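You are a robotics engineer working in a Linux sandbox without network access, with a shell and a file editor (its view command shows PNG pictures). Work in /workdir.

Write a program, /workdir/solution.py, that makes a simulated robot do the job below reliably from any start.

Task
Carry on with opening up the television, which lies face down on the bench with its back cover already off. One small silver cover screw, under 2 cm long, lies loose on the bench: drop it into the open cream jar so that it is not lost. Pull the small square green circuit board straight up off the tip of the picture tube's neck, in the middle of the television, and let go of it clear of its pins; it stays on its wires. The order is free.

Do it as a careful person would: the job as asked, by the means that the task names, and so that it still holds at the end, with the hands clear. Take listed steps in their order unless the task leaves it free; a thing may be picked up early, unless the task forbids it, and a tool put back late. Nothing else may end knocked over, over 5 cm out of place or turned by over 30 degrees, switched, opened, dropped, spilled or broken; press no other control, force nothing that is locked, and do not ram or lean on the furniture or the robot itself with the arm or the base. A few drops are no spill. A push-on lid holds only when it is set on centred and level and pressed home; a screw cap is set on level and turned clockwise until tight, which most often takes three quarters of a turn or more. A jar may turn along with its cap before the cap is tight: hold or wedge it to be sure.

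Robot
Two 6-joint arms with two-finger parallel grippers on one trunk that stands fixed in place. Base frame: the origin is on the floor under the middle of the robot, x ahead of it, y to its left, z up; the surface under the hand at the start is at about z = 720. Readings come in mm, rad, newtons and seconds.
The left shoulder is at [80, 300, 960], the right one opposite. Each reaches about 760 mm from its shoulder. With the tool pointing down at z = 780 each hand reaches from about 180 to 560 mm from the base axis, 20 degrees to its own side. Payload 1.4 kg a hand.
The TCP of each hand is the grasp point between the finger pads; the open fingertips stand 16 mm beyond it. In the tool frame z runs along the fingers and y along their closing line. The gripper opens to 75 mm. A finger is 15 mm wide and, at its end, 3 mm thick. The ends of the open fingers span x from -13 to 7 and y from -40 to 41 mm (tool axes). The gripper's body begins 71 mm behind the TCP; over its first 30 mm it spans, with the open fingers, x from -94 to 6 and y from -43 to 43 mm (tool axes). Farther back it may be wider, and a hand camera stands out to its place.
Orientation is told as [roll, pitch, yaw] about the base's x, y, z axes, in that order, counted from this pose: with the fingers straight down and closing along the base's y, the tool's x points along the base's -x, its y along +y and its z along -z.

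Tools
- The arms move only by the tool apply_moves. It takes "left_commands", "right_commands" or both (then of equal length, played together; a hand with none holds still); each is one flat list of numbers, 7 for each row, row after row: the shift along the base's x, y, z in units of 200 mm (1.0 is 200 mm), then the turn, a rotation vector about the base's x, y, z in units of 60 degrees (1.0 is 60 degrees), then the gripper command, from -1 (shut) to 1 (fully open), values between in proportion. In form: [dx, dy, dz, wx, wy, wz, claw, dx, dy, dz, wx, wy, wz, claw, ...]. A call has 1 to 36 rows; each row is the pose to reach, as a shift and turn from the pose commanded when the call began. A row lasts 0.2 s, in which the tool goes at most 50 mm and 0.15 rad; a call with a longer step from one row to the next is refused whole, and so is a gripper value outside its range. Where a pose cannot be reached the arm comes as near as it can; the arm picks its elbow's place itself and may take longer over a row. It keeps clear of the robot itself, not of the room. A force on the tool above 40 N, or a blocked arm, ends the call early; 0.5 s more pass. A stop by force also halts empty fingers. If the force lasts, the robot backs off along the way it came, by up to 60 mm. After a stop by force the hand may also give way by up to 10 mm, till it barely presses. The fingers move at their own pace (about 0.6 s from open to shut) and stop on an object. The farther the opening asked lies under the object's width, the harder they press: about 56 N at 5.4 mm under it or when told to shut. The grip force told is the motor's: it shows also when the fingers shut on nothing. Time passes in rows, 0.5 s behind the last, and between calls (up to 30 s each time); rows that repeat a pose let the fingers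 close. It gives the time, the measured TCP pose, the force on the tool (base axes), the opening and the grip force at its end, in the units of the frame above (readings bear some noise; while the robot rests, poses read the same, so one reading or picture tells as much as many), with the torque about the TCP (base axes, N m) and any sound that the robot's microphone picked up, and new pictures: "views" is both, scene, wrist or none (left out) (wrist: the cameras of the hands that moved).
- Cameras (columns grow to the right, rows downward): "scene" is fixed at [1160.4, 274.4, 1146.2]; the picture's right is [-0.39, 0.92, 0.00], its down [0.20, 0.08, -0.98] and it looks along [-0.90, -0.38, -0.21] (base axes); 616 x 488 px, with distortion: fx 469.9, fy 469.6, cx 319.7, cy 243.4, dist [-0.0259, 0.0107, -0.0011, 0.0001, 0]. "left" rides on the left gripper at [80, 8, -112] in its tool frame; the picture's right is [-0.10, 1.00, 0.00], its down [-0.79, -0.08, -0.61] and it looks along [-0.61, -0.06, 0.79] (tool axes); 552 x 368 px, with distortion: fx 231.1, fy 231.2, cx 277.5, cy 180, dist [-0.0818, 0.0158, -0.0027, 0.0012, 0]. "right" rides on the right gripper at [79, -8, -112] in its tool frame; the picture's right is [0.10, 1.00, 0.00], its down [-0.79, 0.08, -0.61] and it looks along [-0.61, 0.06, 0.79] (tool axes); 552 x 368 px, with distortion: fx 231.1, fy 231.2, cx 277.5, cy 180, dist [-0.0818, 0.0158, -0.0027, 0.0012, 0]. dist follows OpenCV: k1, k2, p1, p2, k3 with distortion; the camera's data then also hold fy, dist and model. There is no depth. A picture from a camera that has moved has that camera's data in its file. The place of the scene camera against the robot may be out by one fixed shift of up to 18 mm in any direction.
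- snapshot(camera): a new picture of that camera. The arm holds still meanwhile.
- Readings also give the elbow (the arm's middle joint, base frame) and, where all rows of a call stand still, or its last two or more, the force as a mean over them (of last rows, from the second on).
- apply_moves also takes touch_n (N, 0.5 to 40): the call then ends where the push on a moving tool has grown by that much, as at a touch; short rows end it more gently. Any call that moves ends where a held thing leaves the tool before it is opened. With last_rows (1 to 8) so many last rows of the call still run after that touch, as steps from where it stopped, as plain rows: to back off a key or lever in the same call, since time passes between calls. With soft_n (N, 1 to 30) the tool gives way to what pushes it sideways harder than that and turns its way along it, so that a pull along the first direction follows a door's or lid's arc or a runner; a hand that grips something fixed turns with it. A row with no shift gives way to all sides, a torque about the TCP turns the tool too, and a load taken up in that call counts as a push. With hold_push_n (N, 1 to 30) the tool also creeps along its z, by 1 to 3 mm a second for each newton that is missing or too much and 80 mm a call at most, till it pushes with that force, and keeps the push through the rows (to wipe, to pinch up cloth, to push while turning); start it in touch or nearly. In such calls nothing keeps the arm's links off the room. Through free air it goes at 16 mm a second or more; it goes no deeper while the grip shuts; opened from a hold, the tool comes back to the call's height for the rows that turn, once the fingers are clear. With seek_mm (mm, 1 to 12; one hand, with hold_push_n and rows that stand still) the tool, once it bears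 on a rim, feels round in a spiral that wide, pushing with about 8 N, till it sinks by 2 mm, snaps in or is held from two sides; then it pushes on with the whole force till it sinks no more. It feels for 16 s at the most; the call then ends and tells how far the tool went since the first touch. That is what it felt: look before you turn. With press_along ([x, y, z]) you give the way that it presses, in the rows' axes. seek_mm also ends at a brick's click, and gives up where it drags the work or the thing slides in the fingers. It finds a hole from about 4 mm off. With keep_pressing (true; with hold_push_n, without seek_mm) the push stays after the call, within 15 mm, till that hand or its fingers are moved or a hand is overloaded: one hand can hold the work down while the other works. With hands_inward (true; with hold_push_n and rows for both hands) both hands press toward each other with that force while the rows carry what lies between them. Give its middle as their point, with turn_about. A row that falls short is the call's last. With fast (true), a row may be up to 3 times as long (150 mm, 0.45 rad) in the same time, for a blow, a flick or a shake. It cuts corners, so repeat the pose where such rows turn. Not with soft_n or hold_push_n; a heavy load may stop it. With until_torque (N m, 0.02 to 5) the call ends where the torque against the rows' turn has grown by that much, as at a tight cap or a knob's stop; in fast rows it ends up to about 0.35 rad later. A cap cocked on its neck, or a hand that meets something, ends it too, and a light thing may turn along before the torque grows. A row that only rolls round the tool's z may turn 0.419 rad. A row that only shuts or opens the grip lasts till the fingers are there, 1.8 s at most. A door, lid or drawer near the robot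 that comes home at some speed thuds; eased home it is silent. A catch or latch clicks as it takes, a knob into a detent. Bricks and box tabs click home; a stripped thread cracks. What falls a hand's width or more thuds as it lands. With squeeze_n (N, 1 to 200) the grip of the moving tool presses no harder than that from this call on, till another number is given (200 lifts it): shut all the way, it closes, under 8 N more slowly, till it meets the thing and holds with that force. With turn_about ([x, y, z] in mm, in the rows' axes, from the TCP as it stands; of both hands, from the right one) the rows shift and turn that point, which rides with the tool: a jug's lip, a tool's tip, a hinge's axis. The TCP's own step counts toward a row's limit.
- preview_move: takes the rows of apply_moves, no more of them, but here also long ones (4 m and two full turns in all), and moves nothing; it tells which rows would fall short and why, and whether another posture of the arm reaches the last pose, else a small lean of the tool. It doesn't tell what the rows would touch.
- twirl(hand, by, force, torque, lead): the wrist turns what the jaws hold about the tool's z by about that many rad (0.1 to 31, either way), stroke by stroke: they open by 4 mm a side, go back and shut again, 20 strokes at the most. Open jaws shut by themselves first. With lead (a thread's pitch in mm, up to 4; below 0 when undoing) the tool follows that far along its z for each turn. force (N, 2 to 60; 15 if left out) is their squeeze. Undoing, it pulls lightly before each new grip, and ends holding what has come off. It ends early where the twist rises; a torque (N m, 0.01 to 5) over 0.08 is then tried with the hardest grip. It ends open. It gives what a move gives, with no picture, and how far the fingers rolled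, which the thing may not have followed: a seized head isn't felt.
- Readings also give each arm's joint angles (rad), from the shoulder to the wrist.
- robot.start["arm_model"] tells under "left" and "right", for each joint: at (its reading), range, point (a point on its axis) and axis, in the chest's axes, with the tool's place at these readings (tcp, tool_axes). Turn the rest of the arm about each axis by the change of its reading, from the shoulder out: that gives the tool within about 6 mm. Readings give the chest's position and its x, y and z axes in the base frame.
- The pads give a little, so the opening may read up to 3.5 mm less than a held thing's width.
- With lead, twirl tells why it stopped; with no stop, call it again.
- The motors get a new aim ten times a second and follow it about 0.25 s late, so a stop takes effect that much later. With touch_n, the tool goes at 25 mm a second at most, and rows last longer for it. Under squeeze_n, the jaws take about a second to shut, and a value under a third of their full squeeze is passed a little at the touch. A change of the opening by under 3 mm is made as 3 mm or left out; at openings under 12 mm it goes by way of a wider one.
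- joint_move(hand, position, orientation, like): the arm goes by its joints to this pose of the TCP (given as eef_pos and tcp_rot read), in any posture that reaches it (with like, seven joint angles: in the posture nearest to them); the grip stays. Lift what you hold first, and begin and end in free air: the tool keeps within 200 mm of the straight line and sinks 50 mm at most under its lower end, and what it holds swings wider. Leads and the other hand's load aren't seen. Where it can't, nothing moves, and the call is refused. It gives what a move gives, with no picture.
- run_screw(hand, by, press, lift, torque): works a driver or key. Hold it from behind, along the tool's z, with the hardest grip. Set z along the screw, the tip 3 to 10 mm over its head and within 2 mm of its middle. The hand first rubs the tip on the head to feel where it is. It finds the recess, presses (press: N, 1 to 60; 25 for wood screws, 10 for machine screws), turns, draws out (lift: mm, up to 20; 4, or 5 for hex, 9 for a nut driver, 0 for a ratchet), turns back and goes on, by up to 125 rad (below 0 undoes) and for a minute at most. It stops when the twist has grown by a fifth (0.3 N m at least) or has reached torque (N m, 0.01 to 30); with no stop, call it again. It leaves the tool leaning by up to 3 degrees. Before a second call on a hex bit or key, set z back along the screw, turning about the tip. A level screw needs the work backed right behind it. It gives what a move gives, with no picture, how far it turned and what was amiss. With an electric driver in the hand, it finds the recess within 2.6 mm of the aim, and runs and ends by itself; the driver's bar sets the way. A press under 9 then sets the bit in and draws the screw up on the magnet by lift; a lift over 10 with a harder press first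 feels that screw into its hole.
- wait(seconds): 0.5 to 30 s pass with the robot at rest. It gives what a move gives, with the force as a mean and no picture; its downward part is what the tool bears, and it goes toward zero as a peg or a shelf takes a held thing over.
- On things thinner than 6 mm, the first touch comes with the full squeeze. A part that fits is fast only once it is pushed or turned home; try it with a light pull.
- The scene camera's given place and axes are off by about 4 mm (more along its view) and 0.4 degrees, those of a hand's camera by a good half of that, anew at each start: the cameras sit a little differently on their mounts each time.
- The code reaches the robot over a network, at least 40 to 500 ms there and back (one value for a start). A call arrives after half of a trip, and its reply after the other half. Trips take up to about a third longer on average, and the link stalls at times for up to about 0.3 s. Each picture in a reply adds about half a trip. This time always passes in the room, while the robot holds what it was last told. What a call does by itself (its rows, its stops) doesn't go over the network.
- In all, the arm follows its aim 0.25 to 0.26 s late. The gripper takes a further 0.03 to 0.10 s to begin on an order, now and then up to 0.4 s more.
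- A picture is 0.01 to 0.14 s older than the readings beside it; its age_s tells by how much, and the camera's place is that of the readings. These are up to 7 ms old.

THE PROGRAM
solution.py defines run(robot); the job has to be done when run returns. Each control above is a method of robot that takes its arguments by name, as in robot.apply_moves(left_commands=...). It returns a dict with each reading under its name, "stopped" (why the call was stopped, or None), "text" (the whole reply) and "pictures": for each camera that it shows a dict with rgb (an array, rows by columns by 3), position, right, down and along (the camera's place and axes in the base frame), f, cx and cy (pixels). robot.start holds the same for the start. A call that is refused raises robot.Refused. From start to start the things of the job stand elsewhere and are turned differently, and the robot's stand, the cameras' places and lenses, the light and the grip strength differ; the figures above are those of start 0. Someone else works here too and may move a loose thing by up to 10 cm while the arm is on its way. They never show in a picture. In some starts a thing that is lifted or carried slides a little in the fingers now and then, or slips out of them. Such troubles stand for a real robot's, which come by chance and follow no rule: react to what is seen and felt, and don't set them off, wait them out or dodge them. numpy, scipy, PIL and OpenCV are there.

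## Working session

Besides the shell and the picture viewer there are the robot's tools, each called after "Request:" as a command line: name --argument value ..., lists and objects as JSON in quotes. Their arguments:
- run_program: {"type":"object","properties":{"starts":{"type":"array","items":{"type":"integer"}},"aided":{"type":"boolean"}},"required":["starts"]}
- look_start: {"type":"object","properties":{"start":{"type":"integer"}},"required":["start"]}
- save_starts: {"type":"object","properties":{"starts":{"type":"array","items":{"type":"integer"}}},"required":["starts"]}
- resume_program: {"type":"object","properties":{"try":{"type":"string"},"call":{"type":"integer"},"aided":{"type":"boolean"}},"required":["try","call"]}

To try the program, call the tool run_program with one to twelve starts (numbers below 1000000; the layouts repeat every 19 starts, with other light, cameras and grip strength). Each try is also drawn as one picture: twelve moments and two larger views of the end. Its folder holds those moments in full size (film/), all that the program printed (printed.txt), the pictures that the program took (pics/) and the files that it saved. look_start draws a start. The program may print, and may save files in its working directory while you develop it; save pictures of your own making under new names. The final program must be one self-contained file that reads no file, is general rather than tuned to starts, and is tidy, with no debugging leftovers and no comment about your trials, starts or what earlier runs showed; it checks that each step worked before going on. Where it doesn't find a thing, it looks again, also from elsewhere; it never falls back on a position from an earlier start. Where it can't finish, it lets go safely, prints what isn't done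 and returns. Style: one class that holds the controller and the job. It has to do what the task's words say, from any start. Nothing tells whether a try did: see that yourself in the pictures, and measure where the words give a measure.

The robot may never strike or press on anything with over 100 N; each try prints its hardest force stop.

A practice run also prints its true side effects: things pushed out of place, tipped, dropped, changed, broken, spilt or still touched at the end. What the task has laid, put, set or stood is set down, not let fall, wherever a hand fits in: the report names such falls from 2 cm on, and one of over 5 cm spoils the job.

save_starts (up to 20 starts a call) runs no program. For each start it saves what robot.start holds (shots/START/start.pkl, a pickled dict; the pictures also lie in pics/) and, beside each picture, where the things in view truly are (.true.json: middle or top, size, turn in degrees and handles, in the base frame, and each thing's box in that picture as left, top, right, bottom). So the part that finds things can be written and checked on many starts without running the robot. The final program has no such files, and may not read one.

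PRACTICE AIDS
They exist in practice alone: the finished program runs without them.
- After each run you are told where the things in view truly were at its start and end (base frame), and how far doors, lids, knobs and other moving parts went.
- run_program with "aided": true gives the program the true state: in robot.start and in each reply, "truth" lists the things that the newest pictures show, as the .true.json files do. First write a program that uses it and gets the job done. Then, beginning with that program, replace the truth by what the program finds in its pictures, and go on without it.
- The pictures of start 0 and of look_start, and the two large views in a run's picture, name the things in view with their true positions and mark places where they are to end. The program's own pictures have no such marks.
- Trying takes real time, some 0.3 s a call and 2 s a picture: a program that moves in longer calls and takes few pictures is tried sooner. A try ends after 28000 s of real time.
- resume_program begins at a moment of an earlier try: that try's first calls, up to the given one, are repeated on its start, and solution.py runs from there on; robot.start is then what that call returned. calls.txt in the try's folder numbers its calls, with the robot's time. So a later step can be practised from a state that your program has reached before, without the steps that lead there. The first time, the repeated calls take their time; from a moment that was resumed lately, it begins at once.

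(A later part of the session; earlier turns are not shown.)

Request:
run_program --starts '[380013,2001,2002,2003,2004,2005,2006,2007,2008,2009,2010,2011]'

```text
start 380013: the program ran to its end; ended at 141 s after 84 calls; force stops 0; side effects: none; picture: runs/023_start380013/film.png
truly, at the start (base frame, mm): cover screw middle [580.0, 156.0, 728.0], turned -45.0 degrees; screw jar top [455.0, 288.0, 724.0], turned -79.0 degrees; tube neck board middle [507.0, -234.0, 987.0], turned -104.0 degrees; cream plastic jar middle [455.0, 288.0, 761.0], turned -79.0 degrees; cross-head screwdriver middle [229.0, -143.0, 733.0], turned 69.0 degrees; tube television middle [526.0, -239.0, 878.0], turned -104.0 degrees; jar lid middle [601.0, 318.0, 727.0], turned -135.0 degrees; glue tube middle [186.0, -475.0, 734.0], turned -70.0 degrees; red battery middle [250.0, -507.0, 725.0], turned 28.0 degrees; neck board wires middle [586.0, -264.0, 979.0]; long circuit board middle [139.0, -498.0, 731.0], turned 168.0 degrees; insulating tape roll middle [303.0, -564.0, 729.0], turned -135.0 degrees; paper tape roll middle [239.0, -574.0, 726.0], turned -115.0 degrees; terminal circuit board middle [17.0, -442.0, 731.0], turned -41.0 degrees; blue mains tester middle [700.0, 183.0, 727.0], turned -132.0 degrees
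truly, at the end (base frame, mm): cover screw middle [452.0, 317.0, 727.0], turned -174.0 degrees; screw jar top [455.0, 288.0, 724.0], turned -79.0 degrees; tube neck board middle [616.0, -94.0, 842.0], turned -153.0 degrees; cream plastic jar middle [455.0, 288.0, 761.0], turned -79.0 degrees; jar lid middle [601.0, 318.0, 727.0], turned -135.0 degrees; neck board wires middle [623.0, -196.0, 930.0]; tube television middle [526.0, -239.0, 878.0], turned -104.0 degrees; blue mains tester middle [700.0, 183.0, 727.0], turned -132.0 degrees
truly, parts that move: yellow notebook cover turns from 0 (shut) to 180 (open) degrees: -0 at the start, -0 to -0 on the way, -0 at the end; blue notebook cover turns from 0 (shut) to 180 (open) degrees: -0 at the start, -0 to -0 on the way, -0 at the end

start 2001: the program ran to its end; ended at 148 s after 84 calls; force stops 0; side effects: none; picture: runs/023_start2001/film.png
truly, at the start (base frame, mm): cover screw middle [615.0, 49.0, 728.0], turned -45.0 degrees; screw jar top [449.0, 136.0, 724.0], turned 122.0 degrees; tube neck board middle [542.0, -340.0, 987.0], turned -104.0 degrees; tube television middle [561.0, -345.0, 878.0], turned -104.0 degrees; cream plastic jar middle [449.0, 136.0, 761.0], turned 122.0 degrees; cross-head screwdriver middle [264.0, -249.0, 733.0], turned 69.0 degrees; neck board wires middle [621.0, -370.0, 979.0]; jar lid middle [636.0, 212.0, 727.0], turned -135.0 degrees; blue mains tester middle [735.0, 77.0, 727.0], turned -132.0 degrees
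truly, at the end (base frame, mm): cover screw middle [462.0, 141.0, 727.0], turned 53.0 degrees; screw jar top [449.0, 136.0, 724.0], turned 122.0 degrees; tube neck board middle [619.0, -209.0, 854.0], turned -141.0 degrees; cream plastic jar middle [449.0, 136.0, 761.0], turned 122.0 degrees; neck board wires middle [646.0, -308.0, 933.0]; jar lid middle [636.0, 212.0, 727.0], turned -135.0 degrees; tube television middle [561.0, -345.0, 878.0], turned -104.0 degrees
truly, parts that move: yellow notebook cover turns from 0 (shut) to 180 (open) degrees: -0 at the start, -0 to -0 on the way, -0 at the end; blue notebook cover turns from 0 (shut) to 180 (open) degrees: -0 at the start, -0 to -0 on the way, -0 at the end; timer start key slides from 0 (shut) to 2 (open) mm: -0 at the start, -0 to -0 on the way, -0 at the end; timer second key slides from 0 (shut) to 2 (open) mm: -0 at the start, -0 to -0 on the way, -0 at the end; timer minute key slides from 0 (shut) to 2 (open) mm: -0 at the start, -0 to -0 on the way, -0 at the end

start 2002: the program ran to its end; ended at 140 s after 82 calls; force stops 0; side effects: none; picture: runs/023_start2002/film.png
truly, at the start (base frame, mm): cover screw middle [580.0, 156.0, 728.0], turned -45.0 degrees; tube neck board middle [507.0, -234.0, 987.0], turned -104.0 degrees; cream plastic jar middle [423.0, 255.0, 761.0], turned -107.0 degrees; cross-head screwdriver middle [229.0, -143.0, 733.0], turned 69.0 degrees; amber lighter middle [139.0, -331.0, 725.0], turned 71.0 degrees; tube television middle [526.0, -239.0, 878.0], turned -104.0 degrees; charger circuit board middle [153.0, -446.0, 730.0], turned -160.0 degrees; glue tube middle [186.0, -475.0, 734.0], turned -70.0 degrees; jar lid middle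 [601.0, 318.0, 727.0], turned -135.0 degrees; red battery middle [250.0, -507.0, 725.0], turned 28.0 degrees; neck board wires middle [586.0, -264.0, 979.0]; long circuit board middle [139.0, -498.0, 731.0], turned 168.0 degrees; insulating tape roll middle [303.0, -564.0, 729.0], turned -135.0 degrees; paper tape roll middle [239.0, -574.0, 726.0], turned -115.0 degrees; hot-melt glue stick middle [116.0, -517.0, 725.0], turned 108.0 degrees; terminal circuit board middle [17.0, -442.0, 731.0], turned -41.0 degrees
truly, at the end (base frame, mm): cover screw middle [416.0, 261.0, 727.0], turned -24.0 degrees; screw jar top [423.0, 255.0, 724.0], turned -107.0 degrees; tube neck board middle [587.0, -102.0, 853.0], turned -143.0 degrees; cream plastic jar middle [423.0, 255.0, 761.0], turned -107.0 degrees; neck board wires middle [611.0, -201.0, 933.0]; jar lid middle [601.0, 318.0, 727.0], turned -135.0 degrees; tube television middle [526.0, -239.0, 878.0], turned -104.0 degrees; blue mains tester middle [700.0, 183.0, 727.0], turned -132.0 degrees; cross-head screwdriver middle [229.0, -143.0, 733.0], turned 69.0 degrees
truly, parts that move: yellow notebook cover turns from 0 (shut) to 180 (open) degrees: -0 at the start, -0 to -0 on the way, -0 at the end; blue notebook cover turns from 0 (shut) to 180 (open) degrees: -0 at the start, -0 to -0 on the way, -0 at the end

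start 2003: the program ran to its end; ended at 130 s after 86 calls; force stops 0; side effects: none; picture: runs/023_start2003/film.png
truly, at the start (base frame, mm): cover screw middle [650.0, 85.0, 728.0], turned -45.0 degrees; screw jar top [462.0, 111.0, 724.0], turned 19.0 degrees; tube neck board middle [577.0, -305.0, 987.0], turned -104.0 degrees; cross-head screwdriver middle [299.0, -213.0, 733.0], turned 69.0 degrees; tube television middle [597.0, -310.0, 878.0], turned -104.0 degrees; cream plastic jar middle [462.0, 111.0, 761.0], turned 19.0 degrees; amber lighter middle [210.0, -402.0, 725.0], turned 71.0 degrees; neck board wires middle [657.0, -335.0, 979.0]; jar lid middle [672.0, 247.0, 727.0], turned -135.0 degrees; glue tube middle [257.0, -546.0, 734.0], turned -70.0 degrees; red battery middle [321.0, -577.0, 725.0], turned 28.0 degrees; long circuit board middle [209.0, -568.0, 731.0], turned 168.0 degrees; insulating tape roll middle [374.0, -635.0, 729.0], turned -135.0 degrees; hot-melt glue stick middle [186.0, -588.0, 725.0], turned 108.0 degrees; terminal circuit board middle [87.0, -512.0, 731.0], turned -41.0 degrees; broken circuit board middle [170.0, -597.0, 736.0], turned 37.0 degrees
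truly, at the end (base frame, mm): cover screw middle [479.0, 111.0, 727.0], turned -74.0 degrees; screw jar top [462.0, 111.0, 724.0], turned 19.0 degrees; tube neck board middle [644.0, -176.0, 855.0], turned -136.0 degrees; cream plastic jar middle [462.0, 111.0, 761.0], turned 19.0 degrees; neck board wires middle [678.0, -274.0, 933.0]; jar lid middle [672.0, 247.0, 727.0], turned -135.0 degrees; tube television middle [597.0, -310.0, 878.0], turned -104.0 degrees; cross-head screwdriver middle [299.0, -213.0, 733.0], turned 69.0 degrees; amber lighter middle [210.0, -402.0, 725.0], turned 71.0 degrees
truly, parts that move: yellow notebook cover turns from 0 (shut) to 180 (open) degrees: -0 at the start, -0 to -0 on the way, -0 at the end; blue notebook cover turns from 0 (shut) to 180 (open) degrees: -0 at the start, -0 to -0 on the way, -0 at the end

start 2004: the program ran to its end; ended at 146 s after 86 calls; force stops 0; side effects: none; picture: runs/023_start2004/film.png
truly, at the start (base frame, mm): cover screw middle [580.0, 85.0, 728.0], turned -45.0 degrees; screw jar top [472.0, 223.0, 724.0], turned 82.0 degrees; tube neck board middle [507.0, -305.0, 987.0], turned -104.0 degrees; cream plastic jar middle [472.0, 223.0, 761.0], turned 82.0 degrees; cross-head screwdriver middle [229.0, -213.0, 733.0], turned 69.0 degrees; tube television middle [526.0, -310.0, 878.0], turned -104.0 degrees; jar lid middle [601.0, 247.0, 727.0], turned -135.0 degrees; neck board wires middle [586.0, -335.0, 979.0]; glue tube middle [186.0, -546.0, 734.0], turned -70.0 degrees; red battery middle [250.0, -577.0, 725.0], turned 28.0 degrees; insulating tape roll middle [303.0, -635.0, 729.0], turned -135.0 degrees; terminal circuit board middle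 [17.0, -512.0, 731.0], turned -41.0 degrees; blue mains tester middle [700.0, 113.0, 727.0], turned -132.0 degrees
truly, at the end (base frame, mm): cover screw middle [457.0, 233.0, 727.0], turned -122.0 degrees; screw jar top [472.0, 223.0, 724.0], turned 82.0 degrees; tube neck board middle [617.0, -165.0, 842.0], turned -154.0 degrees; cream plastic jar middle [472.0, 223.0, 761.0], turned 82.0 degrees; neck board wires middle [623.0, -266.0, 930.0]; jar lid middle [601.0, 247.0, 727.0], turned -135.0 degrees; tube television middle [526.0, -310.0, 878.0], turned -104.0 degrees; blue mains tester middle [700.0, 113.0, 727.0], turned -132.0 degrees
truly, parts that move: yellow notebook cover turns from 0 (shut) to 180 (open) degrees: -0 at the start, -0 to -0 on the way, -0 at the end; blue notebook cover turns from 0 (shut) to 180 (open) degrees: -0 at the start, -0 to -0 on the way, -0 at the end

start 2005: the program ran to its end; ended at 137 s after 85 calls; force stops 0; side effects: none; picture: runs/023_start2005/film.png
truly, at the start (base frame, mm): cover screw middle [615.0, 49.0, 728.0], turned -45.0 degrees; screw jar top [415.0, 88.0, 724.0], turned -131.0 degrees; tube neck board middle [542.0, -340.0, 987.0], turned -104.0 degrees; tube television middle [561.0, -345.0, 878.0], turned -104.0 degrees; cross-head screwdriver middle [264.0, -249.0, 733.0], turned 69.0 degrees; cream plastic jar middle [415.0, 88.0, 761.0], turned -131.0 degrees; neck board wires middle [621.0, -370.0, 979.0]; jar lid middle [636.0, 212.0, 727.0], turned -135.0 degrees; long circuit board middle [174.0, -604.0, 731.0], turned 168.0 degrees; hot-melt glue stick middle [151.0, -623.0, 725.0], turned 108.0 degrees; blue mains tester middle [735.0, 77.0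, 727.0], turned -132.0 degrees
truly, at the end (base frame, mm): cover screw middle [415.0, 77.0, 727.0], turned -27.0 degrees; screw jar top [415.0, 88.0, 724.0], turned -131.0 degrees; tube neck board middle [613.0, -214.0, 857.0], turned -142.0 degrees; cream plastic jar middle [415.0, 88.0, 761.0], turned -131.0 degrees; neck board wires middle [643.0, -310.0, 935.0]; jar lid middle [636.0, 212.0, 727.0], turned -135.0 degrees; tube television middle [561.0, -345.0, 878.0], turned -104.0 degrees
truly, parts that move: yellow notebook cover turns from 0 (shut) to 180 (open) degrees: -0 at the start, -0 to -0 on the way, -0 at the end; blue notebook cover turns from 0 (shut) to 180 (open) degrees: -0 at the start, -0 to -0 on the way, -0 at the end; timer minute key slides from 0 (shut) to 2 (open) mm: -0 at the start, -0 to -0 on the way, -0 at the end

start 2006: the program ran to its end; ended at 146 s after 86 calls; force stops 0; side effects: none; picture: runs/023_start2006/film.png
truly, at the start (base frame, mm): cover screw middle [615.0, 120.0, 728.0], turned -45.0 degrees; tube neck board middle [542.0, -270.0, 987.0], turned -104.0 degrees; tube television middle [561.0, -274.0, 878.0], turned -104.0 degrees; cream plastic jar middle [507.0, 235.0, 761.0], turned 8.0 degrees; cross-head screwdriver middle [264.0, -178.0, 733.0], turned 69.0 degrees; neck board wires middle [621.0, -299.0, 979.0]; amber lighter middle [174.0, -366.0, 725.0], turned 71.0 degrees; jar lid middle [636.0, 283.0, 727.0], turned -135.0 degrees; charger circuit board middle [188.0, -481.0, 730.0], turned -160.0 degrees; red battery middle [286.0, -542.0, 725.0], turned 28.0 degrees; glue tube middle [222.0, -510.0, 734.0], turned -70.0 degrees; insulating tape roll middle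 [339.0, -599.0, 729.0], turned -135.0 degrees; glue tube cap middle [165.0, -531.0, 745.0], turned -70.0 degrees; long circuit board middle [174.0, -533.0, 731.0], turned 168.0 degrees; hot-melt glue stick middle [151.0, -552.0, 725.0], turned 108.0 degrees; broken circuit board middle [135.0, -562.0, 736.0], turned 37.0 degrees
truly, at the end (base frame, mm): cover screw middle [513.0, 230.0, 727.0], turned -104.0 degrees; screw jar top [507.0, 235.0, 724.0], turned 8.0 degrees; tube neck board middle [628.0, -136.0, 852.0], turned -146.0 degrees; cream plastic jar middle [507.0, 235.0, 761.0], turned 8.0 degrees; neck board wires middle [649.0, -235.0, 933.0]; jar lid middle [636.0, 283.0, 727.0], turned -135.0 degrees; tube television middle [561.0, -274.0, 878.0], turned -104.0 degrees; cross-head screwdriver middle [264.0, -178.0, 733.0], turned 69.0 degrees
truly, parts that move: yellow notebook cover turns from 0 (shut) to 180 (open) degrees: -0 at the start, -0 to -0 on the way, -0 at the end; blue notebook cover turns from 0 (shut) to 180 (open) degrees: -0 at the start, -0 to -0 on the way, -0 at the end

start 2007: the program ran to its end; ended at 130 s after 84 calls; force stops 0; side effects: none; picture: runs/023_start2007/film.png
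truly, at the start (base frame, mm): cover screw middle [615.0, 49.0, 728.0], turned -45.0 degrees; screw jar top [407.0, 93.0, 724.0], turned -77.0 degrees; tube neck board middle [542.0, -340.0, 987.0], turned -104.0 degrees; tube television middle [561.0, -345.0, 878.0], turned -104.0 degrees; cross-head screwdriver middle [264.0, -249.0, 733.0], turned 69.0 degrees; cream plastic jar middle [407.0, 93.0, 761.0], turned -77.0 degrees; neck board wires middle [621.0, -370.0, 979.0]; jar lid middle [636.0, 212.0, 727.0], turned -135.0 degrees; amber lighter middle [174.0, -437.0, 725.0], turned 71.0 degrees; charger circuit board middle [188.0, -552.0, 730.0], turned -160.0 degrees; glue tube middle [222.0, -581.0, 734.0], turned -70.0 degrees; glue tube cap middle [165.0, -602.0, 745.0], turned -70.0 degrees; long circuit board middle [174.0, -604.0, 731.0], turned 168.0 degrees; paper tape roll middle [274.0, -680.0, 726.0], turned -115.0 degrees; hot-melt glue stick middle [151.0, -623.0, 725.0], turned 108.0 degrees; blue mains tester middle [735.0, 77.0, 727.0], turned -132.0 degrees
truly, at the end (base frame, mm): cover screw middle [390.0, 78.0, 727.0], turned 13.0 degrees; screw jar top [407.0, 93.0, 724.0], turned -77.0 degrees; tube neck board middle [643.0, -202.0, 845.0], turned -152.0 degrees; cream plastic jar middle [407.0, 93.0, 761.0], turned -77.0 degrees; neck board wires middle [655.0, -303.0, 931.0]; jar lid middle [636.0, 212.0, 727.0], turned -135.0 degrees; tube television middle [561.0, -345.0, 878.0], turned -104.0 degrees; cross-head screwdriver middle [264.0, -249.0, 733.0], turned 69.0 degrees
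truly, parts that move: yellow notebook cover turns from 0 (shut) to 180 (open) degrees: -0 at the start, -0 to -0 on the way, -0 at the end; timer start key slides from 0 (shut) to 2 (open) mm: -0 at the start, -0 to -0 on the way, -0 at the end; blue notebook cover turns from 0 (shut) to 180 (open) degrees: -0 at the start, -0 to -0 on the way, -0 at the end; timer second key slides from 0 (shut) to 2 (open) mm: -0 at the start, -0 to -0 on the way, -0 at the end; timer minute key slides from 0 (shut) to 2 (open) mm: -0 at the start, -0 to -0 on the way, -0 at the end

start 2008: the program ran to its end; ended at 144 s after 86 calls; force stops 0; side effects: none; picture: runs/023_start2008/film.png
truly, at the start (base frame, mm): cover screw middle [580.0, 156.0, 728.0], turned -45.0 degrees; tube neck board middle [507.0, -234.0, 987.0], turned -104.0 degrees; cream plastic jar middle [455.0, 288.0, 761.0], turned -79.0 degrees; cross-head screwdriver middle [229.0, -143.0, 733.0], turned 69.0 degrees; amber lighter middle [139.0, -331.0, 725.0], turned 71.0 degrees; tube television middle [526.0, -239.0, 878.0], turned -104.0 degrees; charger circuit board middle [153.0, -446.0, 730.0], turned -160.0 degrees; jar lid middle [601.0, 318.0, 727.0], turned -135.0 degrees; glue tube middle [186.0, -475.0, 734.0], turned -70.0 degrees; red battery middle [250.0, -507.0, 725.0], turned 28.0 degrees; neck board wires middle [586.0, -264.0, 979.0]; long circuit board middle [139.0, -498.0, 731.0], turned 168.0 degrees; insulating tape roll middle [303.0, -564.0, 729.0], turned -135.0 degrees; paper tape roll middle [239.0, -574.0, 726.0], turned -115.0 degrees; hot-melt glue stick middle [116.0, -517.0, 725.0], turned 108.0 degrees; blue mains tester middle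 [700.0, 183.0, 727.0], turned -132.0 degrees
truly, at the end (base frame, mm): cover screw middle [437.0, 316.0, 732.0], turned 135.0 degrees; screw jar top [455.0, 288.0, 724.0], turned -79.0 degrees; tube neck board middle [585.0, -102.0, 853.0], turned -141.0 degrees; cream plastic jar middle [455.0, 288.0, 761.0], turned -79.0 degrees; neck board wires middle [612.0, -201.0, 933.0]; jar lid middle [601.0, 318.0, 727.0], turned -135.0 degrees; tube television middle [526.0, -239.0, 878.0], turned -104.0 degrees; blue mains tester middle [700.0, 183.0, 727.0], turned -132.0 degrees; cross-head screwdriver middle [229.0, -143.0, 733.0], turned 69.0 degrees
truly, parts that move: yellow notebook cover turns from 0 (shut) to 180 (open) degrees: -0 at the start, -0 to -0 on the way, -0 at the end; blue notebook cover turns from 0 (shut) to 180 (open) degrees: -0 at the start, -0 to -0 on the way, -0 at the end

start 2009: the program ran to its end; ended at 137 s after 87 calls; force stops 0; side effects: none; picture: runs/023_start2009/film.png
truly, at the start (base frame, mm): cover screw middle [580.0, 14.0, 728.0], turned -45.0 degrees; screw jar top [450.0, 141.0, 724.0], turned -134.0 degrees; tube neck board middle [507.0, -376.0, 987.0], turned -104.0 degrees; cross-head screwdriver middle [229.0, -284.0, 733.0], turned 69.0 degrees; cream plastic jar middle [450.0, 141.0, 761.0], turned -134.0 degrees; tube television middle [526.0, -381.0, 878.0], turned -104.0 degrees; jar lid middle [601.0, 177.0, 727.0], turned -135.0 degrees; amber lighter middle [139.0, -472.0, 725.0], turned 71.0 degrees; neck board wires middle [586.0, -405.0, 979.0]; charger circuit board middle [153.0, -587.0, 730.0], turned -160.0 degrees; glue tube middle [186.0, -616.0,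 734.0], turned -70.0 degrees; blue mains tester middle [700.0, 42.0, 727.0], turned -132.0 degrees; terminal circuit board middle [17.0, -583.0, 731.0], turned -41.0 degrees; hot-melt glue stick middle [116.0, -658.0, 725.0], turned 108.0 degrees
truly, at the end (base frame, mm): cover screw middle [459.0, 132.0, 727.0], turned 178.0 degrees; screw jar top [450.0, 141.0, 724.0], turned -134.0 degrees; tube neck board middle [584.0, -243.0, 853.0], turned -141.0 degrees; cream plastic jar middle [450.0, 141.0, 761.0], turned -134.0 degrees; neck board wires middle [611.0, -342.0, 933.0]; jar lid middle [601.0, 177.0, 727.0], turned -135.0 degrees; tube television middle [526.0, -381.0, 878.0], turned -104.0 degrees; cross-head screwdriver middle [229.0, -284.0, 733.0], turned 69.0 degrees
truly, parts that move: yellow notebook cover turns from 0 (shut) to 180 (open) degrees: -0 at the start, -0 to -0 on the way, -0 at the end; blue notebook cover turns from 0 (shut) to 180 (open) degrees: -0 at the start, -0 to -0 on the way, -0 at the end

start 2010: the program ran to its end; ended at 132 s after 84 calls; force stops 0; side effects: none; picture: runs/023_start2010/film.png
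truly, at the start (base frame, mm): cover screw middle [580.0, 156.0, 728.0], turned -45.0 degrees; screw jar top [481.0, 277.0, 724.0], turned 36.0 degrees; tube neck board middle [507.0, -234.0, 987.0], turned -104.0 degrees; cream plastic jar middle [481.0, 277.0, 761.0], turned 36.0 degrees; cross-head screwdriver middle [229.0, -143.0, 733.0], turned 69.0 degrees; tube television middle [526.0, -239.0, 878.0], turned -104.0 degrees; glue tube middle [186.0, -475.0, 734.0], turned -70.0 degrees; jar lid middle [601.0, 318.0, 727.0], turned -135.0 degrees; red battery middle [250.0, -507.0, 725.0], turned 28.0 degrees; neck board wires middle [586.0, -264.0, 979.0]; insulating tape roll middle [303.0, -564.0, 729.0], turned -135.0 degrees; paper tape roll middle [239.0, -574.0, 726.0], turned -115.0 degrees; terminal circuit board middle [17.0, -442.0, 731.0], turned -41.0 degrees; blue mains tester middle [700.0, 183.0, 727.0], turned -132.0 degrees
truly, at the end (base frame, mm): cover screw middle [482.0, 286.0, 727.0], turned 39.0 degrees; screw jar top [481.0, 277.0, 724.0], turned 36.0 degrees; tube neck board middle [575.0, -110.0, 857.0], turned -140.0 degrees; cream plastic jar middle [481.0, 277.0, 761.0], turned 36.0 degrees; neck board wires middle [607.0, -206.0, 934.0]; jar lid middle [601.0, 318.0, 727.0], turned -135.0 degrees; tube television middle [526.0, -239.0, 878.0], turned -104.0 degrees; blue mains tester middle [700.0, 183.0, 727.0], turned -132.0 degrees
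truly, parts that move: yellow notebook cover turns from 0 (shut) to 180 (open) degrees: -0 at the start, -0 to -0 on the way, -0 at the end; blue notebook cover turns from 0 (shut) to 180 (open) degrees: -0 at the start, -0 to -0 on the way, -0 at the end

start 2011: the program ran to its end; ended at 133 s after 85 calls; force stops 0; side effects: none; picture: runs/023_start2011/film.png
truly, at the start (base frame, mm): cover screw middle [650.0, 85.0, 728.0], turned -45.0 degrees; screw jar top [449.0, 141.0, 724.0], turned 24.0 degrees; tube neck board middle [577.0, -305.0, 987.0], turned -104.0 degrees; cross-head screwdriver middle [299.0, -213.0, 733.0], turned 69.0 degrees; cream plastic jar middle [449.0, 141.0, 761.0], turned 24.0 degrees; tube television middle [597.0, -310.0, 878.0], turned -104.0 degrees; lighter spark wheel middle [218.0, -365.0, 725.0], turned to 0.0 degrees (shut 0.0, open 360.0); amber lighter middle [210.0, -402.0, 725.0], turned 71.0 degrees; neck board wires middle [657.0, -335.0, 979.0]; jar lid middle [672.0, 247.0, 727.0], turned -135.0 degrees; glue tube middle [257.0, -546.0, 734.0], turned -70.0 degrees; red battery middle [321.0, -577.0, 725.0], turned 28.0 degrees; insulating tape roll middle [374.0, -635.0, 729.0], turned -135.0 degrees
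truly, at the end (base frame, mm): cover screw middle [452.0, 132.0, 727.0], turned 4.0 degrees; screw jar top [449.0, 141.0, 724.0], turned 24.0 degrees; tube neck board middle [661.0, -171.0, 851.0], turned -143.0 degrees; cream plastic jar middle [449.0, 141.0, 761.0], turned 24.0 degrees; neck board wires middle [684.0, -271.0, 932.0]; jar lid middle [672.0, 247.0, 727.0], turned -135.0 degrees; tube television middle [597.0, -310.0, 878.0], turned -104.0 degrees; cross-head screwdriver middle [299.0, -213.0, 733.0], turned 69.0 degrees; lighter spark wheel middle [218.0, -365.0, 725.0], turned to 0.0 degrees (shut 0.0, open 360.0)
truly, parts that move: lighter spark wheel turns from 0 (shut) to 360 (open) degrees: 0 at the start, 0 to 0 on the way, 0 at the end; yellow notebook cover turns from 0 (shut) to 180 (open) degrees: -0 at the start, -0 to -0 on the way, -0 at the end; blue notebook cover turns from 0 (shut) to 180 (open) degrees: -0 at the start, -0 to -0 on the way, -0 at the end; timer start key slides from 0 (shut) to 2 (open) mm: -0 at the start, -0 to -0 on the way, -0 at the end; timer second key slides from 0 (shut) to 2 (open) mm: -0 at the start, -0 to -0 on the way, -0 at the end; timer minute key slides from 0 (shut) to 2 (open) mm: -0 at the start, -0 to -0 on the way, -0 at the end
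```

```bash
cd /workdir/dev; cat > t22.py <<'E'
import glob,json,cv2,numpy as np,os
rows=[]
for run in ['023_start2008','023_start380013','022_start195','023_start2010']:
    fs=sorted(glob.glob(f'../runs/{run}/pics/*_left.png'))[-3:]
    ims=[]
    for f in fs:
        im=cv2.imread(f);c=cv2.resize(im[0:230,170:400] ,None,fx=1.5,fy=1.5,interpolation=cv2.INTER_CUBIC);c=(255*(c/255.)**0.7).astype(np.uint8)
        cv2.putText(c,run[9:]+' '+os.path.basename(f)[:3],(5,20),0,0.6,(0,0,255),2);ims.append(c)
    rows.append(np.vstack(ims))
cv2.imwrite('a.png',np.hstack(rows))
E
python3 t22.py; tail -16 ../runs/023_start2008/calls.txt | paste - - - -
```

```text
71 114.6 s snapshot	72 116.7 s apply_moves	73 118.4 s apply_moves	74 120.2 s apply_moves
75 121.9 s apply_moves	76 123.5 s apply_moves	77 123.7 s snapshot	78 125.6 s apply_moves
79 127.1 s apply_moves	80 128.3 s apply_moves	81 134.0 s apply_moves	82 134.2 s snapshot
83 135.8 s apply_moves	84 136.1 s snapshot	85 137.4 s apply_moves	86 143.6 s apply_moves
```

View /workdir/dev/a.png

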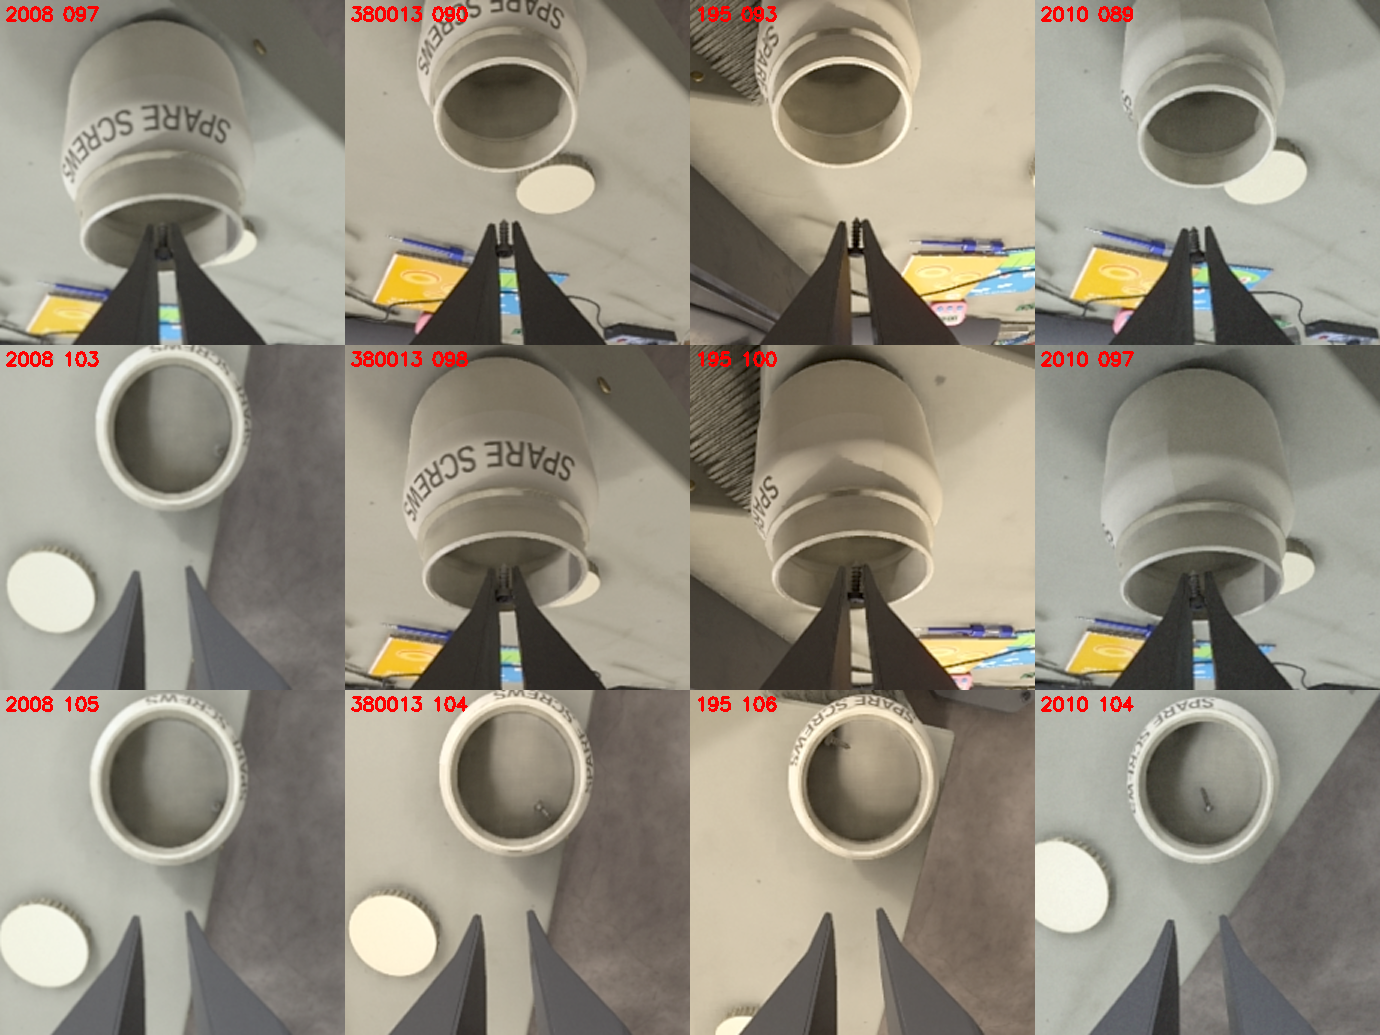

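Request:
run_program --starts '[2012,2013,2014,2015,2016,2017,2018,2019]'

```text
start 2012: the program ran to its end; ended at 142 s after 86 calls; force stops 0; side effects: none; picture: runs/024_start2012/film.png
truly, at the start (base frame, mm): cover screw middle [650.0, 156.0, 728.0], turned -45.0 degrees; screw jar top [484.0, 236.0, 724.0], turned -29.0 degrees; tube neck board middle [577.0, -234.0, 987.0], turned -104.0 degrees; cream plastic jar middle [484.0, 236.0, 761.0], turned -29.0 degrees; cross-head screwdriver middle [299.0, -143.0, 733.0], turned 69.0 degrees; tube television middle [597.0, -239.0, 878.0], turned -104.0 degrees; glue tube middle [257.0, -475.0, 734.0], turned -70.0 degrees; red battery middle [321.0, -507.0, 725.0], turned 28.0 degrees; neck board wires middle [657.0, -264.0, 979.0]; insulating tape roll middle [374.0, -564.0, 729.0], turned -135.0 degrees; long circuit board middle [209.0, -498.0, 731.0], turned 168.0 degrees; jar lid middle [672.0, 318.0, 727.0], turned -135.0 degrees; paper tape roll middle [309.0, -574.0, 726.0], turned -115.0 degrees; hot-melt glue stick middle [186.0, -517.0, 725.0], turned 108.0 degrees; broken circuit board middle [170.0, -527.0, 736.0], turned 37.0 degrees; terminal circuit board middle [87.0, -442.0, 731.0], turned -41.0 degrees
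truly, at the end (base frame, mm): cover screw middle [494.0, 246.0, 727.0], turned 89.0 degrees; screw jar top [484.0, 236.0, 724.0], turned -29.0 degrees; tube neck board middle [666.0, -97.0, 850.0], turned -145.0 degrees; cream plastic jar middle [484.0, 236.0, 761.0], turned -29.0 degrees; jar lid middle [672.0, 318.0, 727.0], turned -135.0 degrees; neck board wires middle [686.0, -197.0, 933.0]; tube television middle [597.0, -239.0, 878.0], turned -104.0 degrees
truly, parts that move: yellow notebook cover turns from 0 (shut) to 180 (open) degrees: -0 at the start, -0 to -0 on the way, -0 at the end; blue notebook cover turns from 0 (shut) to 180 (open) degrees: -0 at the start, -0 to -0 on the way, -0 at the end

start 2013: the program ran to its end; ended at 134 s after 89 calls; force stops 0; side effects: none; picture: runs/024_start2013/film.png
truly, at the start (base frame, mm): cover screw middle [580.0, 156.0, 728.0], turned -45.0 degrees; tube neck board middle [507.0, -234.0, 987.0], turned -104.0 degrees; cream plastic jar middle [434.0, 266.0, 761.0], turned -39.0 degrees; cross-head screwdriver middle [229.0, -143.0, 733.0], turned 69.0 degrees; amber lighter middle [139.0, -331.0, 725.0], turned 71.0 degrees; tube television middle [526.0, -239.0, 878.0], turned -104.0 degrees; charger circuit board middle [153.0, -446.0, 730.0], turned -160.0 degrees; glue tube middle [186.0, -475.0, 734.0], turned -70.0 degrees; jar lid middle [601.0, 318.0, 727.0], turned -135.0 degrees; red battery middle [250.0, -507.0, 725.0], turned 28.0 degrees; neck board wires middle [586.0, -264.0, 979.0]; insulating tape roll middle [303.0, -564.0, 729.0], turned -135.0 degrees; paper tape roll middle [239.0, -574.0, 726.0], turned -115.0 degrees; hot-melt glue stick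 middle [116.0, -517.0, 725.0], turned 108.0 degrees; terminal circuit board middle [17.0, -442.0, 731.0], turned -41.0 degrees; blue mains tester middle [700.0, 183.0, 727.0], turned -132.0 degrees
truly, at the end (base frame, mm): cover screw middle [428.0, 277.0, 727.0], turned -3.0 degrees; screw jar top [434.0, 266.0, 724.0], turned -40.0 degrees; tube neck board middle [580.0, -106.0, 855.0], turned -140.0 degrees; cream plastic jar middle [434.0, 266.0, 761.0], turned -40.0 degrees; neck board wires middle [609.0, -203.0, 934.0]; jar lid middle [601.0, 318.0, 727.0], turned -135.0 degrees; tube television middle [526.0, -239.0, 878.0], turned -104.0 degrees; blue mains tester middle [700.0, 183.0, 727.0], turned -132.0 degrees; cross-head screwdriver middle [229.0, -143.0, 733.0], turned 69.0 degrees
truly, parts that move: yellow notebook cover turns from 0 (shut) to 180 (open) degrees: -0 at the start, -0 to -0 on the way, -0 at the end; blue notebook cover turns from 0 (shut) to 180 (open) degrees: -0 at the start, -0 to -0 on the way, -0 at the end

start 2014: the program ran to its end; ended at 136 s after 86 calls; force stops 0; side effects: none; picture: runs/024_start2014/film.png
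truly, at the start (base frame, mm): cover screw middle [615.0, 49.0, 728.0], turned -45.0 degrees; screw jar top [477.0, 151.0, 724.0], turned -130.0 degrees; tube neck board middle [542.0, -340.0, 987.0], turned -104.0 degrees; tube television middle [561.0, -345.0, 878.0], turned -104.0 degrees; cream plastic jar middle [477.0, 151.0, 761.0], turned -130.0 degrees; cross-head screwdriver middle [264.0, -249.0, 733.0], turned 69.0 degrees; neck board wires middle [621.0, -370.0, 979.0]; jar lid middle [636.0, 212.0, 727.0], turned -135.0 degrees; amber lighter middle [174.0, -437.0, 725.0], turned 71.0 degrees; charger circuit board middle [188.0, -552.0, 730.0], turned -160.0 degrees; glue tube middle [222.0, -581.0, 734.0], turned -70.0 degrees; hot-melt glue stick middle [151.0, -623.0, 725.0], turned 108.0 degrees; blue mains tester middle [735.0, 77.0, 727.0], turned -132.0 degrees; terminal circuit board middle [52.0, -548.0, 731.0], turned -41.0 degrees
truly, at the end (base frame, mm): cover screw middle [482.0, 144.0, 727.0], turned 26.0 degrees; screw jar top [477.0, 151.0, 724.0], turned -130.0 degrees; tube neck board middle [626.0, -205.0, 851.0], turned -145.0 degrees; cream plastic jar middle [477.0, 151.0, 761.0], turned -130.0 degrees; neck board wires middle [649.0, -305.0, 934.0]; jar lid middle [636.0, 212.0, 727.0], turned -135.0 degrees; tube television middle [561.0, -345.0, 878.0], turned -104.0 degrees; cross-head screwdriver middle [264.0, -249.0, 733.0], turned 69.0 degrees
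truly, parts that move: yellow notebook cover turns from 0 (shut) to 180 (open) degrees: -0 at the start, -0 to -0 on the way, -0 at the end; blue notebook cover turns from 0 (shut) to 180 (open) degrees: -0 at the start, -0 to -0 on the way, -0 at the end

start 2015: the program ran to its end; ended at 140 s after 84 calls; force stops 0; side effects: none; picture: runs/024_start2015/film.png
truly, at the start (base frame, mm): cover screw middle [544.0, 120.0, 728.0], turned -45.0 degrees; tube neck board middle [471.0, -270.0, 987.0], turned -104.0 degrees; cream plastic jar middle [433.0, 261.0, 761.0], turned -36.0 degrees; tube television middle [491.0, -274.0, 878.0], turned -104.0 degrees; cross-head screwdriver middle [193.0, -178.0, 733.0], turned 69.0 degrees; jar lid middle [566.0, 283.0, 727.0], turned -135.0 degrees; neck board wires middle [551.0, -299.0, 979.0]; charger circuit board middle [118.0, -481.0, 730.0], turned -160.0 degrees; glue tube middle [151.0, -510.0, 734.0], turned -70.0 degrees; red battery middle [215.0, -542.0, 725.0], turned 28.0 degrees; insulating tape roll middle [268.0, -599.0, 729.0], turned -135.0 degrees; glue tube cap middle [94.0, -531.0, 745.0], turned -70.0 degrees; long circuit board middle [103.0, -533.0, 731.0], turned 168.0 degrees; blue mains tester middle [664.0, 148.0, 727.0], turned -132.0 degrees; paper tape roll middle [203.0, -609.0, 726.0], turned -115.0 degrees; hot-melt glue stick middle [80.0, -552.0, 725.0], turned 108.0 degrees
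truly, at the end (base frame, mm): cover screw middle [427.0, 272.0, 727.0], turned -17.0 degrees; screw jar top [433.0, 261.0, 724.0], turned -36.0 degrees; tube neck board middle [546.0, -138.0, 854.0], turned -141.0 degrees; cream plastic jar middle [433.0, 261.0, 761.0], turned -36.0 degrees; neck board wires middle [574.0, -237.0, 933.0]; jar lid middle [566.0, 283.0, 727.0], turned -135.0 degrees; tube television middle [491.0, -274.0, 878.0], turned -104.0 degrees; blue mains tester middle [664.0, 148.0, 727.0], turned -132.0 degrees
truly, parts that move: yellow notebook cover turns from 0 (shut) to 180 (open) degrees: -0 at the start, -0 to -0 on the way, -0 at the end; blue notebook cover turns from 0 (shut) to 180 (open) degrees: -0 at the start, -0 to -0 on the way, -0 at the end

start 2016: the program ran to its end; ended at 166 s after 85 calls; force stops 0; side effects: none; picture: runs/024_start2016/film.png
truly, at the start (base frame, mm): cover screw middle [650.0, 156.0, 728.0], turned -45.0 degrees; tube neck board middle [577.0, -234.0, 987.0], turned -104.0 degrees; cream plastic jar middle [452.0, 230.0, 761.0], turned -129.0 degrees; cross-head screwdriver middle [299.0, -143.0, 733.0], turned 69.0 degrees; tube television middle [597.0, -239.0, 878.0], turned -104.0 degrees; amber lighter middle [210.0, -331.0, 725.0], turned 71.0 degrees; glue tube middle [257.0, -475.0, 734.0], turned -70.0 degrees; red battery middle [321.0, -507.0, 725.0], turned 28.0 degrees; neck board wires middle [657.0, -264.0, 979.0]; insulating tape roll middle [374.0, -564.0, 729.0], turned -135.0 degrees; jar lid middle [672.0, 318.0, 727.0], turned -135.0 degrees; long circuit board middle [209.0, -498.0, 731.0], turned 168.0 degrees; paper tape roll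 middle [309.0, -574.0, 726.0], turned -115.0 degrees; hot-melt glue stick middle [186.0, -517.0, 725.0], turned 108.0 degrees; terminal circuit board middle [87.0, -442.0, 731.0], turned -41.0 degrees; blue mains tester middle [770.0, 183.0, 727.0], turned -132.0 degrees
truly, at the end (base frame, mm): cover screw middle [455.0, 236.0, 727.0], turned -67.0 degrees; screw jar top [452.0, 230.0, 724.0], turned -129.0 degrees; tube neck board middle [664.0, -98.0, 850.0], turned -146.0 degrees; cream plastic jar middle [452.0, 230.0, 761.0], turned -129.0 degrees; jar lid middle [672.0, 318.0, 727.0], turned -135.0 degrees; neck board wires middle [685.0, -198.0, 933.0]; tube television middle [597.0, -239.0, 878.0], turned -104.0 degrees; cross-head screwdriver middle [299.0, -143.0, 733.0], turned 69.0 degrees; amber lighter middle [210.0, -331.0, 725.0], turned 71.0 degrees; charger circuit board middle [224.0, -446.0, 730.0], turned -160.0 degrees
truly, parts that move: yellow notebook cover turns from 0 (shut) to 180 (open) degrees: -0 at the start, -0 to -0 on the way, -0 at the end; blue notebook cover turns from 0 (shut) to 180 (open) degrees: -0 at the start, -0 to -0 on the way, -0 at the end

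start 2017: the program ran to its end; ended at 129 s after 83 calls; force stops 0; side effects: none; picture: runs/024_start2017/film.png
truly, at the start (base frame, mm): screw jar top [517.0, 217.0, 724.0], turned 76.0 degrees; tube neck board middle [577.0, -305.0, 987.0], turned -104.0 degrees; cross-head screwdriver middle [299.0, -213.0, 733.0], turned 69.0 degrees; cream plastic jar middle [517.0, 217.0, 761.0], turned 76.0 degrees; tube television middle [597.0, -310.0, 878.0], turned -104.0 degrees; amber lighter middle [210.0, -402.0, 725.0], turned 71.0 degrees; neck board wires middle [657.0, -335.0, 979.0]; charger circuit board middle [224.0, -516.0, 730.0], turned -160.0 degrees; glue tube middle [257.0, -546.0, 734.0], turned -70.0 degrees; jar lid middle [672.0, 247.0, 727.0], turned -135.0 degrees; red battery middle [321.0, -577.0, 725.0], turned 28.0 degrees; long circuit board middle [209.0, -568.0, 731.0], turned 168.0 degrees; insulating tape roll middle [374.0, -635.0, 729.0], turned -135.0 degrees; paper tape roll middle [309.0, -644.0, 726.0], turned -115.0 degrees; hot-melt glue stick middle [186.0, -588.0, 725.0], turned 108.0 degrees; broken circuit board middle [170.0, -597.0, 736.0], turned 37.0 degrees
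truly, at the end (base frame, mm): cover screw middle [525.0, 213.0, 727.0], turned 60.0 degrees; screw jar top [517.0, 217.0, 724.0], turned 76.0 degrees; tube neck board middle [663.0, -169.0, 851.0], turned -146.0 degrees; cream plastic jar middle [517.0, 217.0, 761.0], turned 76.0 degrees; neck board wires middle [685.0, -269.0, 933.0]; jar lid middle [672.0, 247.0, 727.0], turned -135.0 degrees; tube television middle [597.0, -310.0, 878.0], turned -104.0 degrees; cross-head screwdriver middle [299.0, -213.0, 733.0], turned 69.0 degrees
truly, parts that move: yellow notebook cover turns from 0 (shut) to 180 (open) degrees: -0 at the start, -0 to -0 on the way, -0 at the end; blue notebook cover turns from 0 (shut) to 180 (open) degrees: -0 at the start, -0 to -0 on the way, -0 at the end

start 2018: the program ran to its end; ended at 149 s after 89 calls; force stops 0; side effects: none; picture: runs/024_start2018/film.png
truly, at the start (base frame, mm): cover screw middle [650.0, 85.0, 728.0], turned -45.0 degrees; screw jar top [507.0, 180.0, 724.0], turned -114.0 degrees; tube neck board middle [577.0, -305.0, 987.0], turned -104.0 degrees; cross-head screwdriver middle [299.0, -213.0, 733.0], turned 69.0 degrees; cream plastic jar middle [507.0, 180.0, 761.0], turned -114.0 degrees; tube television middle [597.0, -310.0, 878.0], turned -104.0 degrees; neck board wires middle [657.0, -335.0, 979.0]; jar lid middle [672.0, 247.0, 727.0], turned -135.0 degrees; glue tube middle [257.0, -546.0, 734.0], turned -70.0 degrees; red battery middle [321.0, -577.0, 725.0], turned 28.0 degrees; insulating tape roll middle [374.0, -635.0, 729.0], turned -135.0 degrees; paper tape roll middle [309.0, -644.0, 726.0], turned -115.0 degrees
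truly, at the end (base frame, mm): cover screw middle [538.0, 185.0, 732.0], turned -69.0 degrees; screw jar top [507.0, 180.0, 724.0], turned -114.0 degrees; tube neck board middle [644.0, -175.0, 855.0], turned -136.0 degrees; cream plastic jar middle [507.0, 180.0, 761.0], turned -114.0 degrees; neck board wires middle [679.0, -273.0, 933.0]; jar lid middle [672.0, 247.0, 727.0], turned -135.0 degrees; tube television middle [597.0, -310.0, 878.0], turned -104.0 degrees
truly, parts that move: yellow notebook cover turns from 0 (shut) to 180 (open) degrees: -0 at the start, -0 to -0 on the way, -0 at the end; blue notebook cover turns from 0 (shut) to 180 (open) degrees: -0 at the start, -0 to -0 on the way, -0 at the end

start 2019: the program ran to its end; ended at 146 s after 92 calls; force stops 0; side effects: none; picture: runs/024_start2019/film.png
truly, at the start (base frame, mm): cover screw middle [650.0, 85.0, 728.0], turned -45.0 degrees; screw jar top [451.0, 123.0, 724.0], turned -17.0 degrees; tube neck board middle [577.0, -305.0, 987.0], turned -104.0 degrees; cross-head screwdriver middle [299.0, -213.0, 733.0], turned 69.0 degrees; tube television middle [597.0, -310.0, 878.0], turned -104.0 degrees; cream plastic jar middle [451.0, 123.0, 761.0], turned -17.0 degrees; amber lighter middle [210.0, -402.0, 725.0], turned 71.0 degrees; neck board wires middle [657.0, -335.0, 979.0]; jar lid middle [672.0, 247.0, 727.0], turned -135.0 degrees; glue tube middle [257.0, -546.0, 734.0], turned -70.0 degrees; red battery middle [321.0, -577.0, 725.0], turned 28.0 degrees; insulating tape roll middle [374.0, -635.0, 729.0], turned -135.0 degrees
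truly, at the end (base frame, mm): cover screw middle [476.0, 136.0, 727.0], turned 56.0 degrees; screw jar top [451.0, 123.0, 724.0], turned -18.0 degrees; tube neck board middle [660.0, -174.0, 853.0], turned -141.0 degrees; cream plastic jar middle [451.0, 123.0, 761.0], turned -18.0 degrees; neck board wires middle [684.0, -272.0, 933.0]; jar lid middle [672.0, 247.0, 727.0], turned -135.0 degrees; tube television middle [597.0, -310.0, 878.0], turned -104.0 degrees; cross-head screwdriver middle [299.0, -213.0, 733.0], turned 69.0 degrees
truly, parts that move: yellow notebook cover turns from 0 (shut) to 180 (open) degrees: -0 at the start, -0 to -0 on the way, -0 at the end; blue notebook cover turns from 0 (shut) to 180 (open) degrees: -0 at the start, -0 to -0 on the way, -0 at the end
```

```bash
cd /workdir; cmp solution.py dev/job_v5.py && echo final-is-v5; cat runs/023_*/printed.txt runs/024_*/printed.txt | wc -c; grep -nE "open\(|pickle|truth|imwrite|np\.load|start ?[0-9]|trial" solution.py; grep -n "#" solution.py; grep -c "^class " solution.py
```

```text
final-is-v5
0
21:# Sizes of the things.
28:# The hand, in its tool frame: the outline of one open finger as its camera sees it, the point
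29:# of the pads that takes the screw, and balls (x, y, z, radius) round the line of sight and the
30:# hand's bulk at the narrow gap.
40:# The least lean of the fingers at the screw and the jar (degrees), and how far each joint may be off its reading.
44:# Poses (x, y, z, heading, pitch) from which a hand looks over its side of the bench.
154:    # Arms
286:    # Cameras and the fit of what they saw
368:    # The neck board
506:    # The jar
615:    # The screw
1
```

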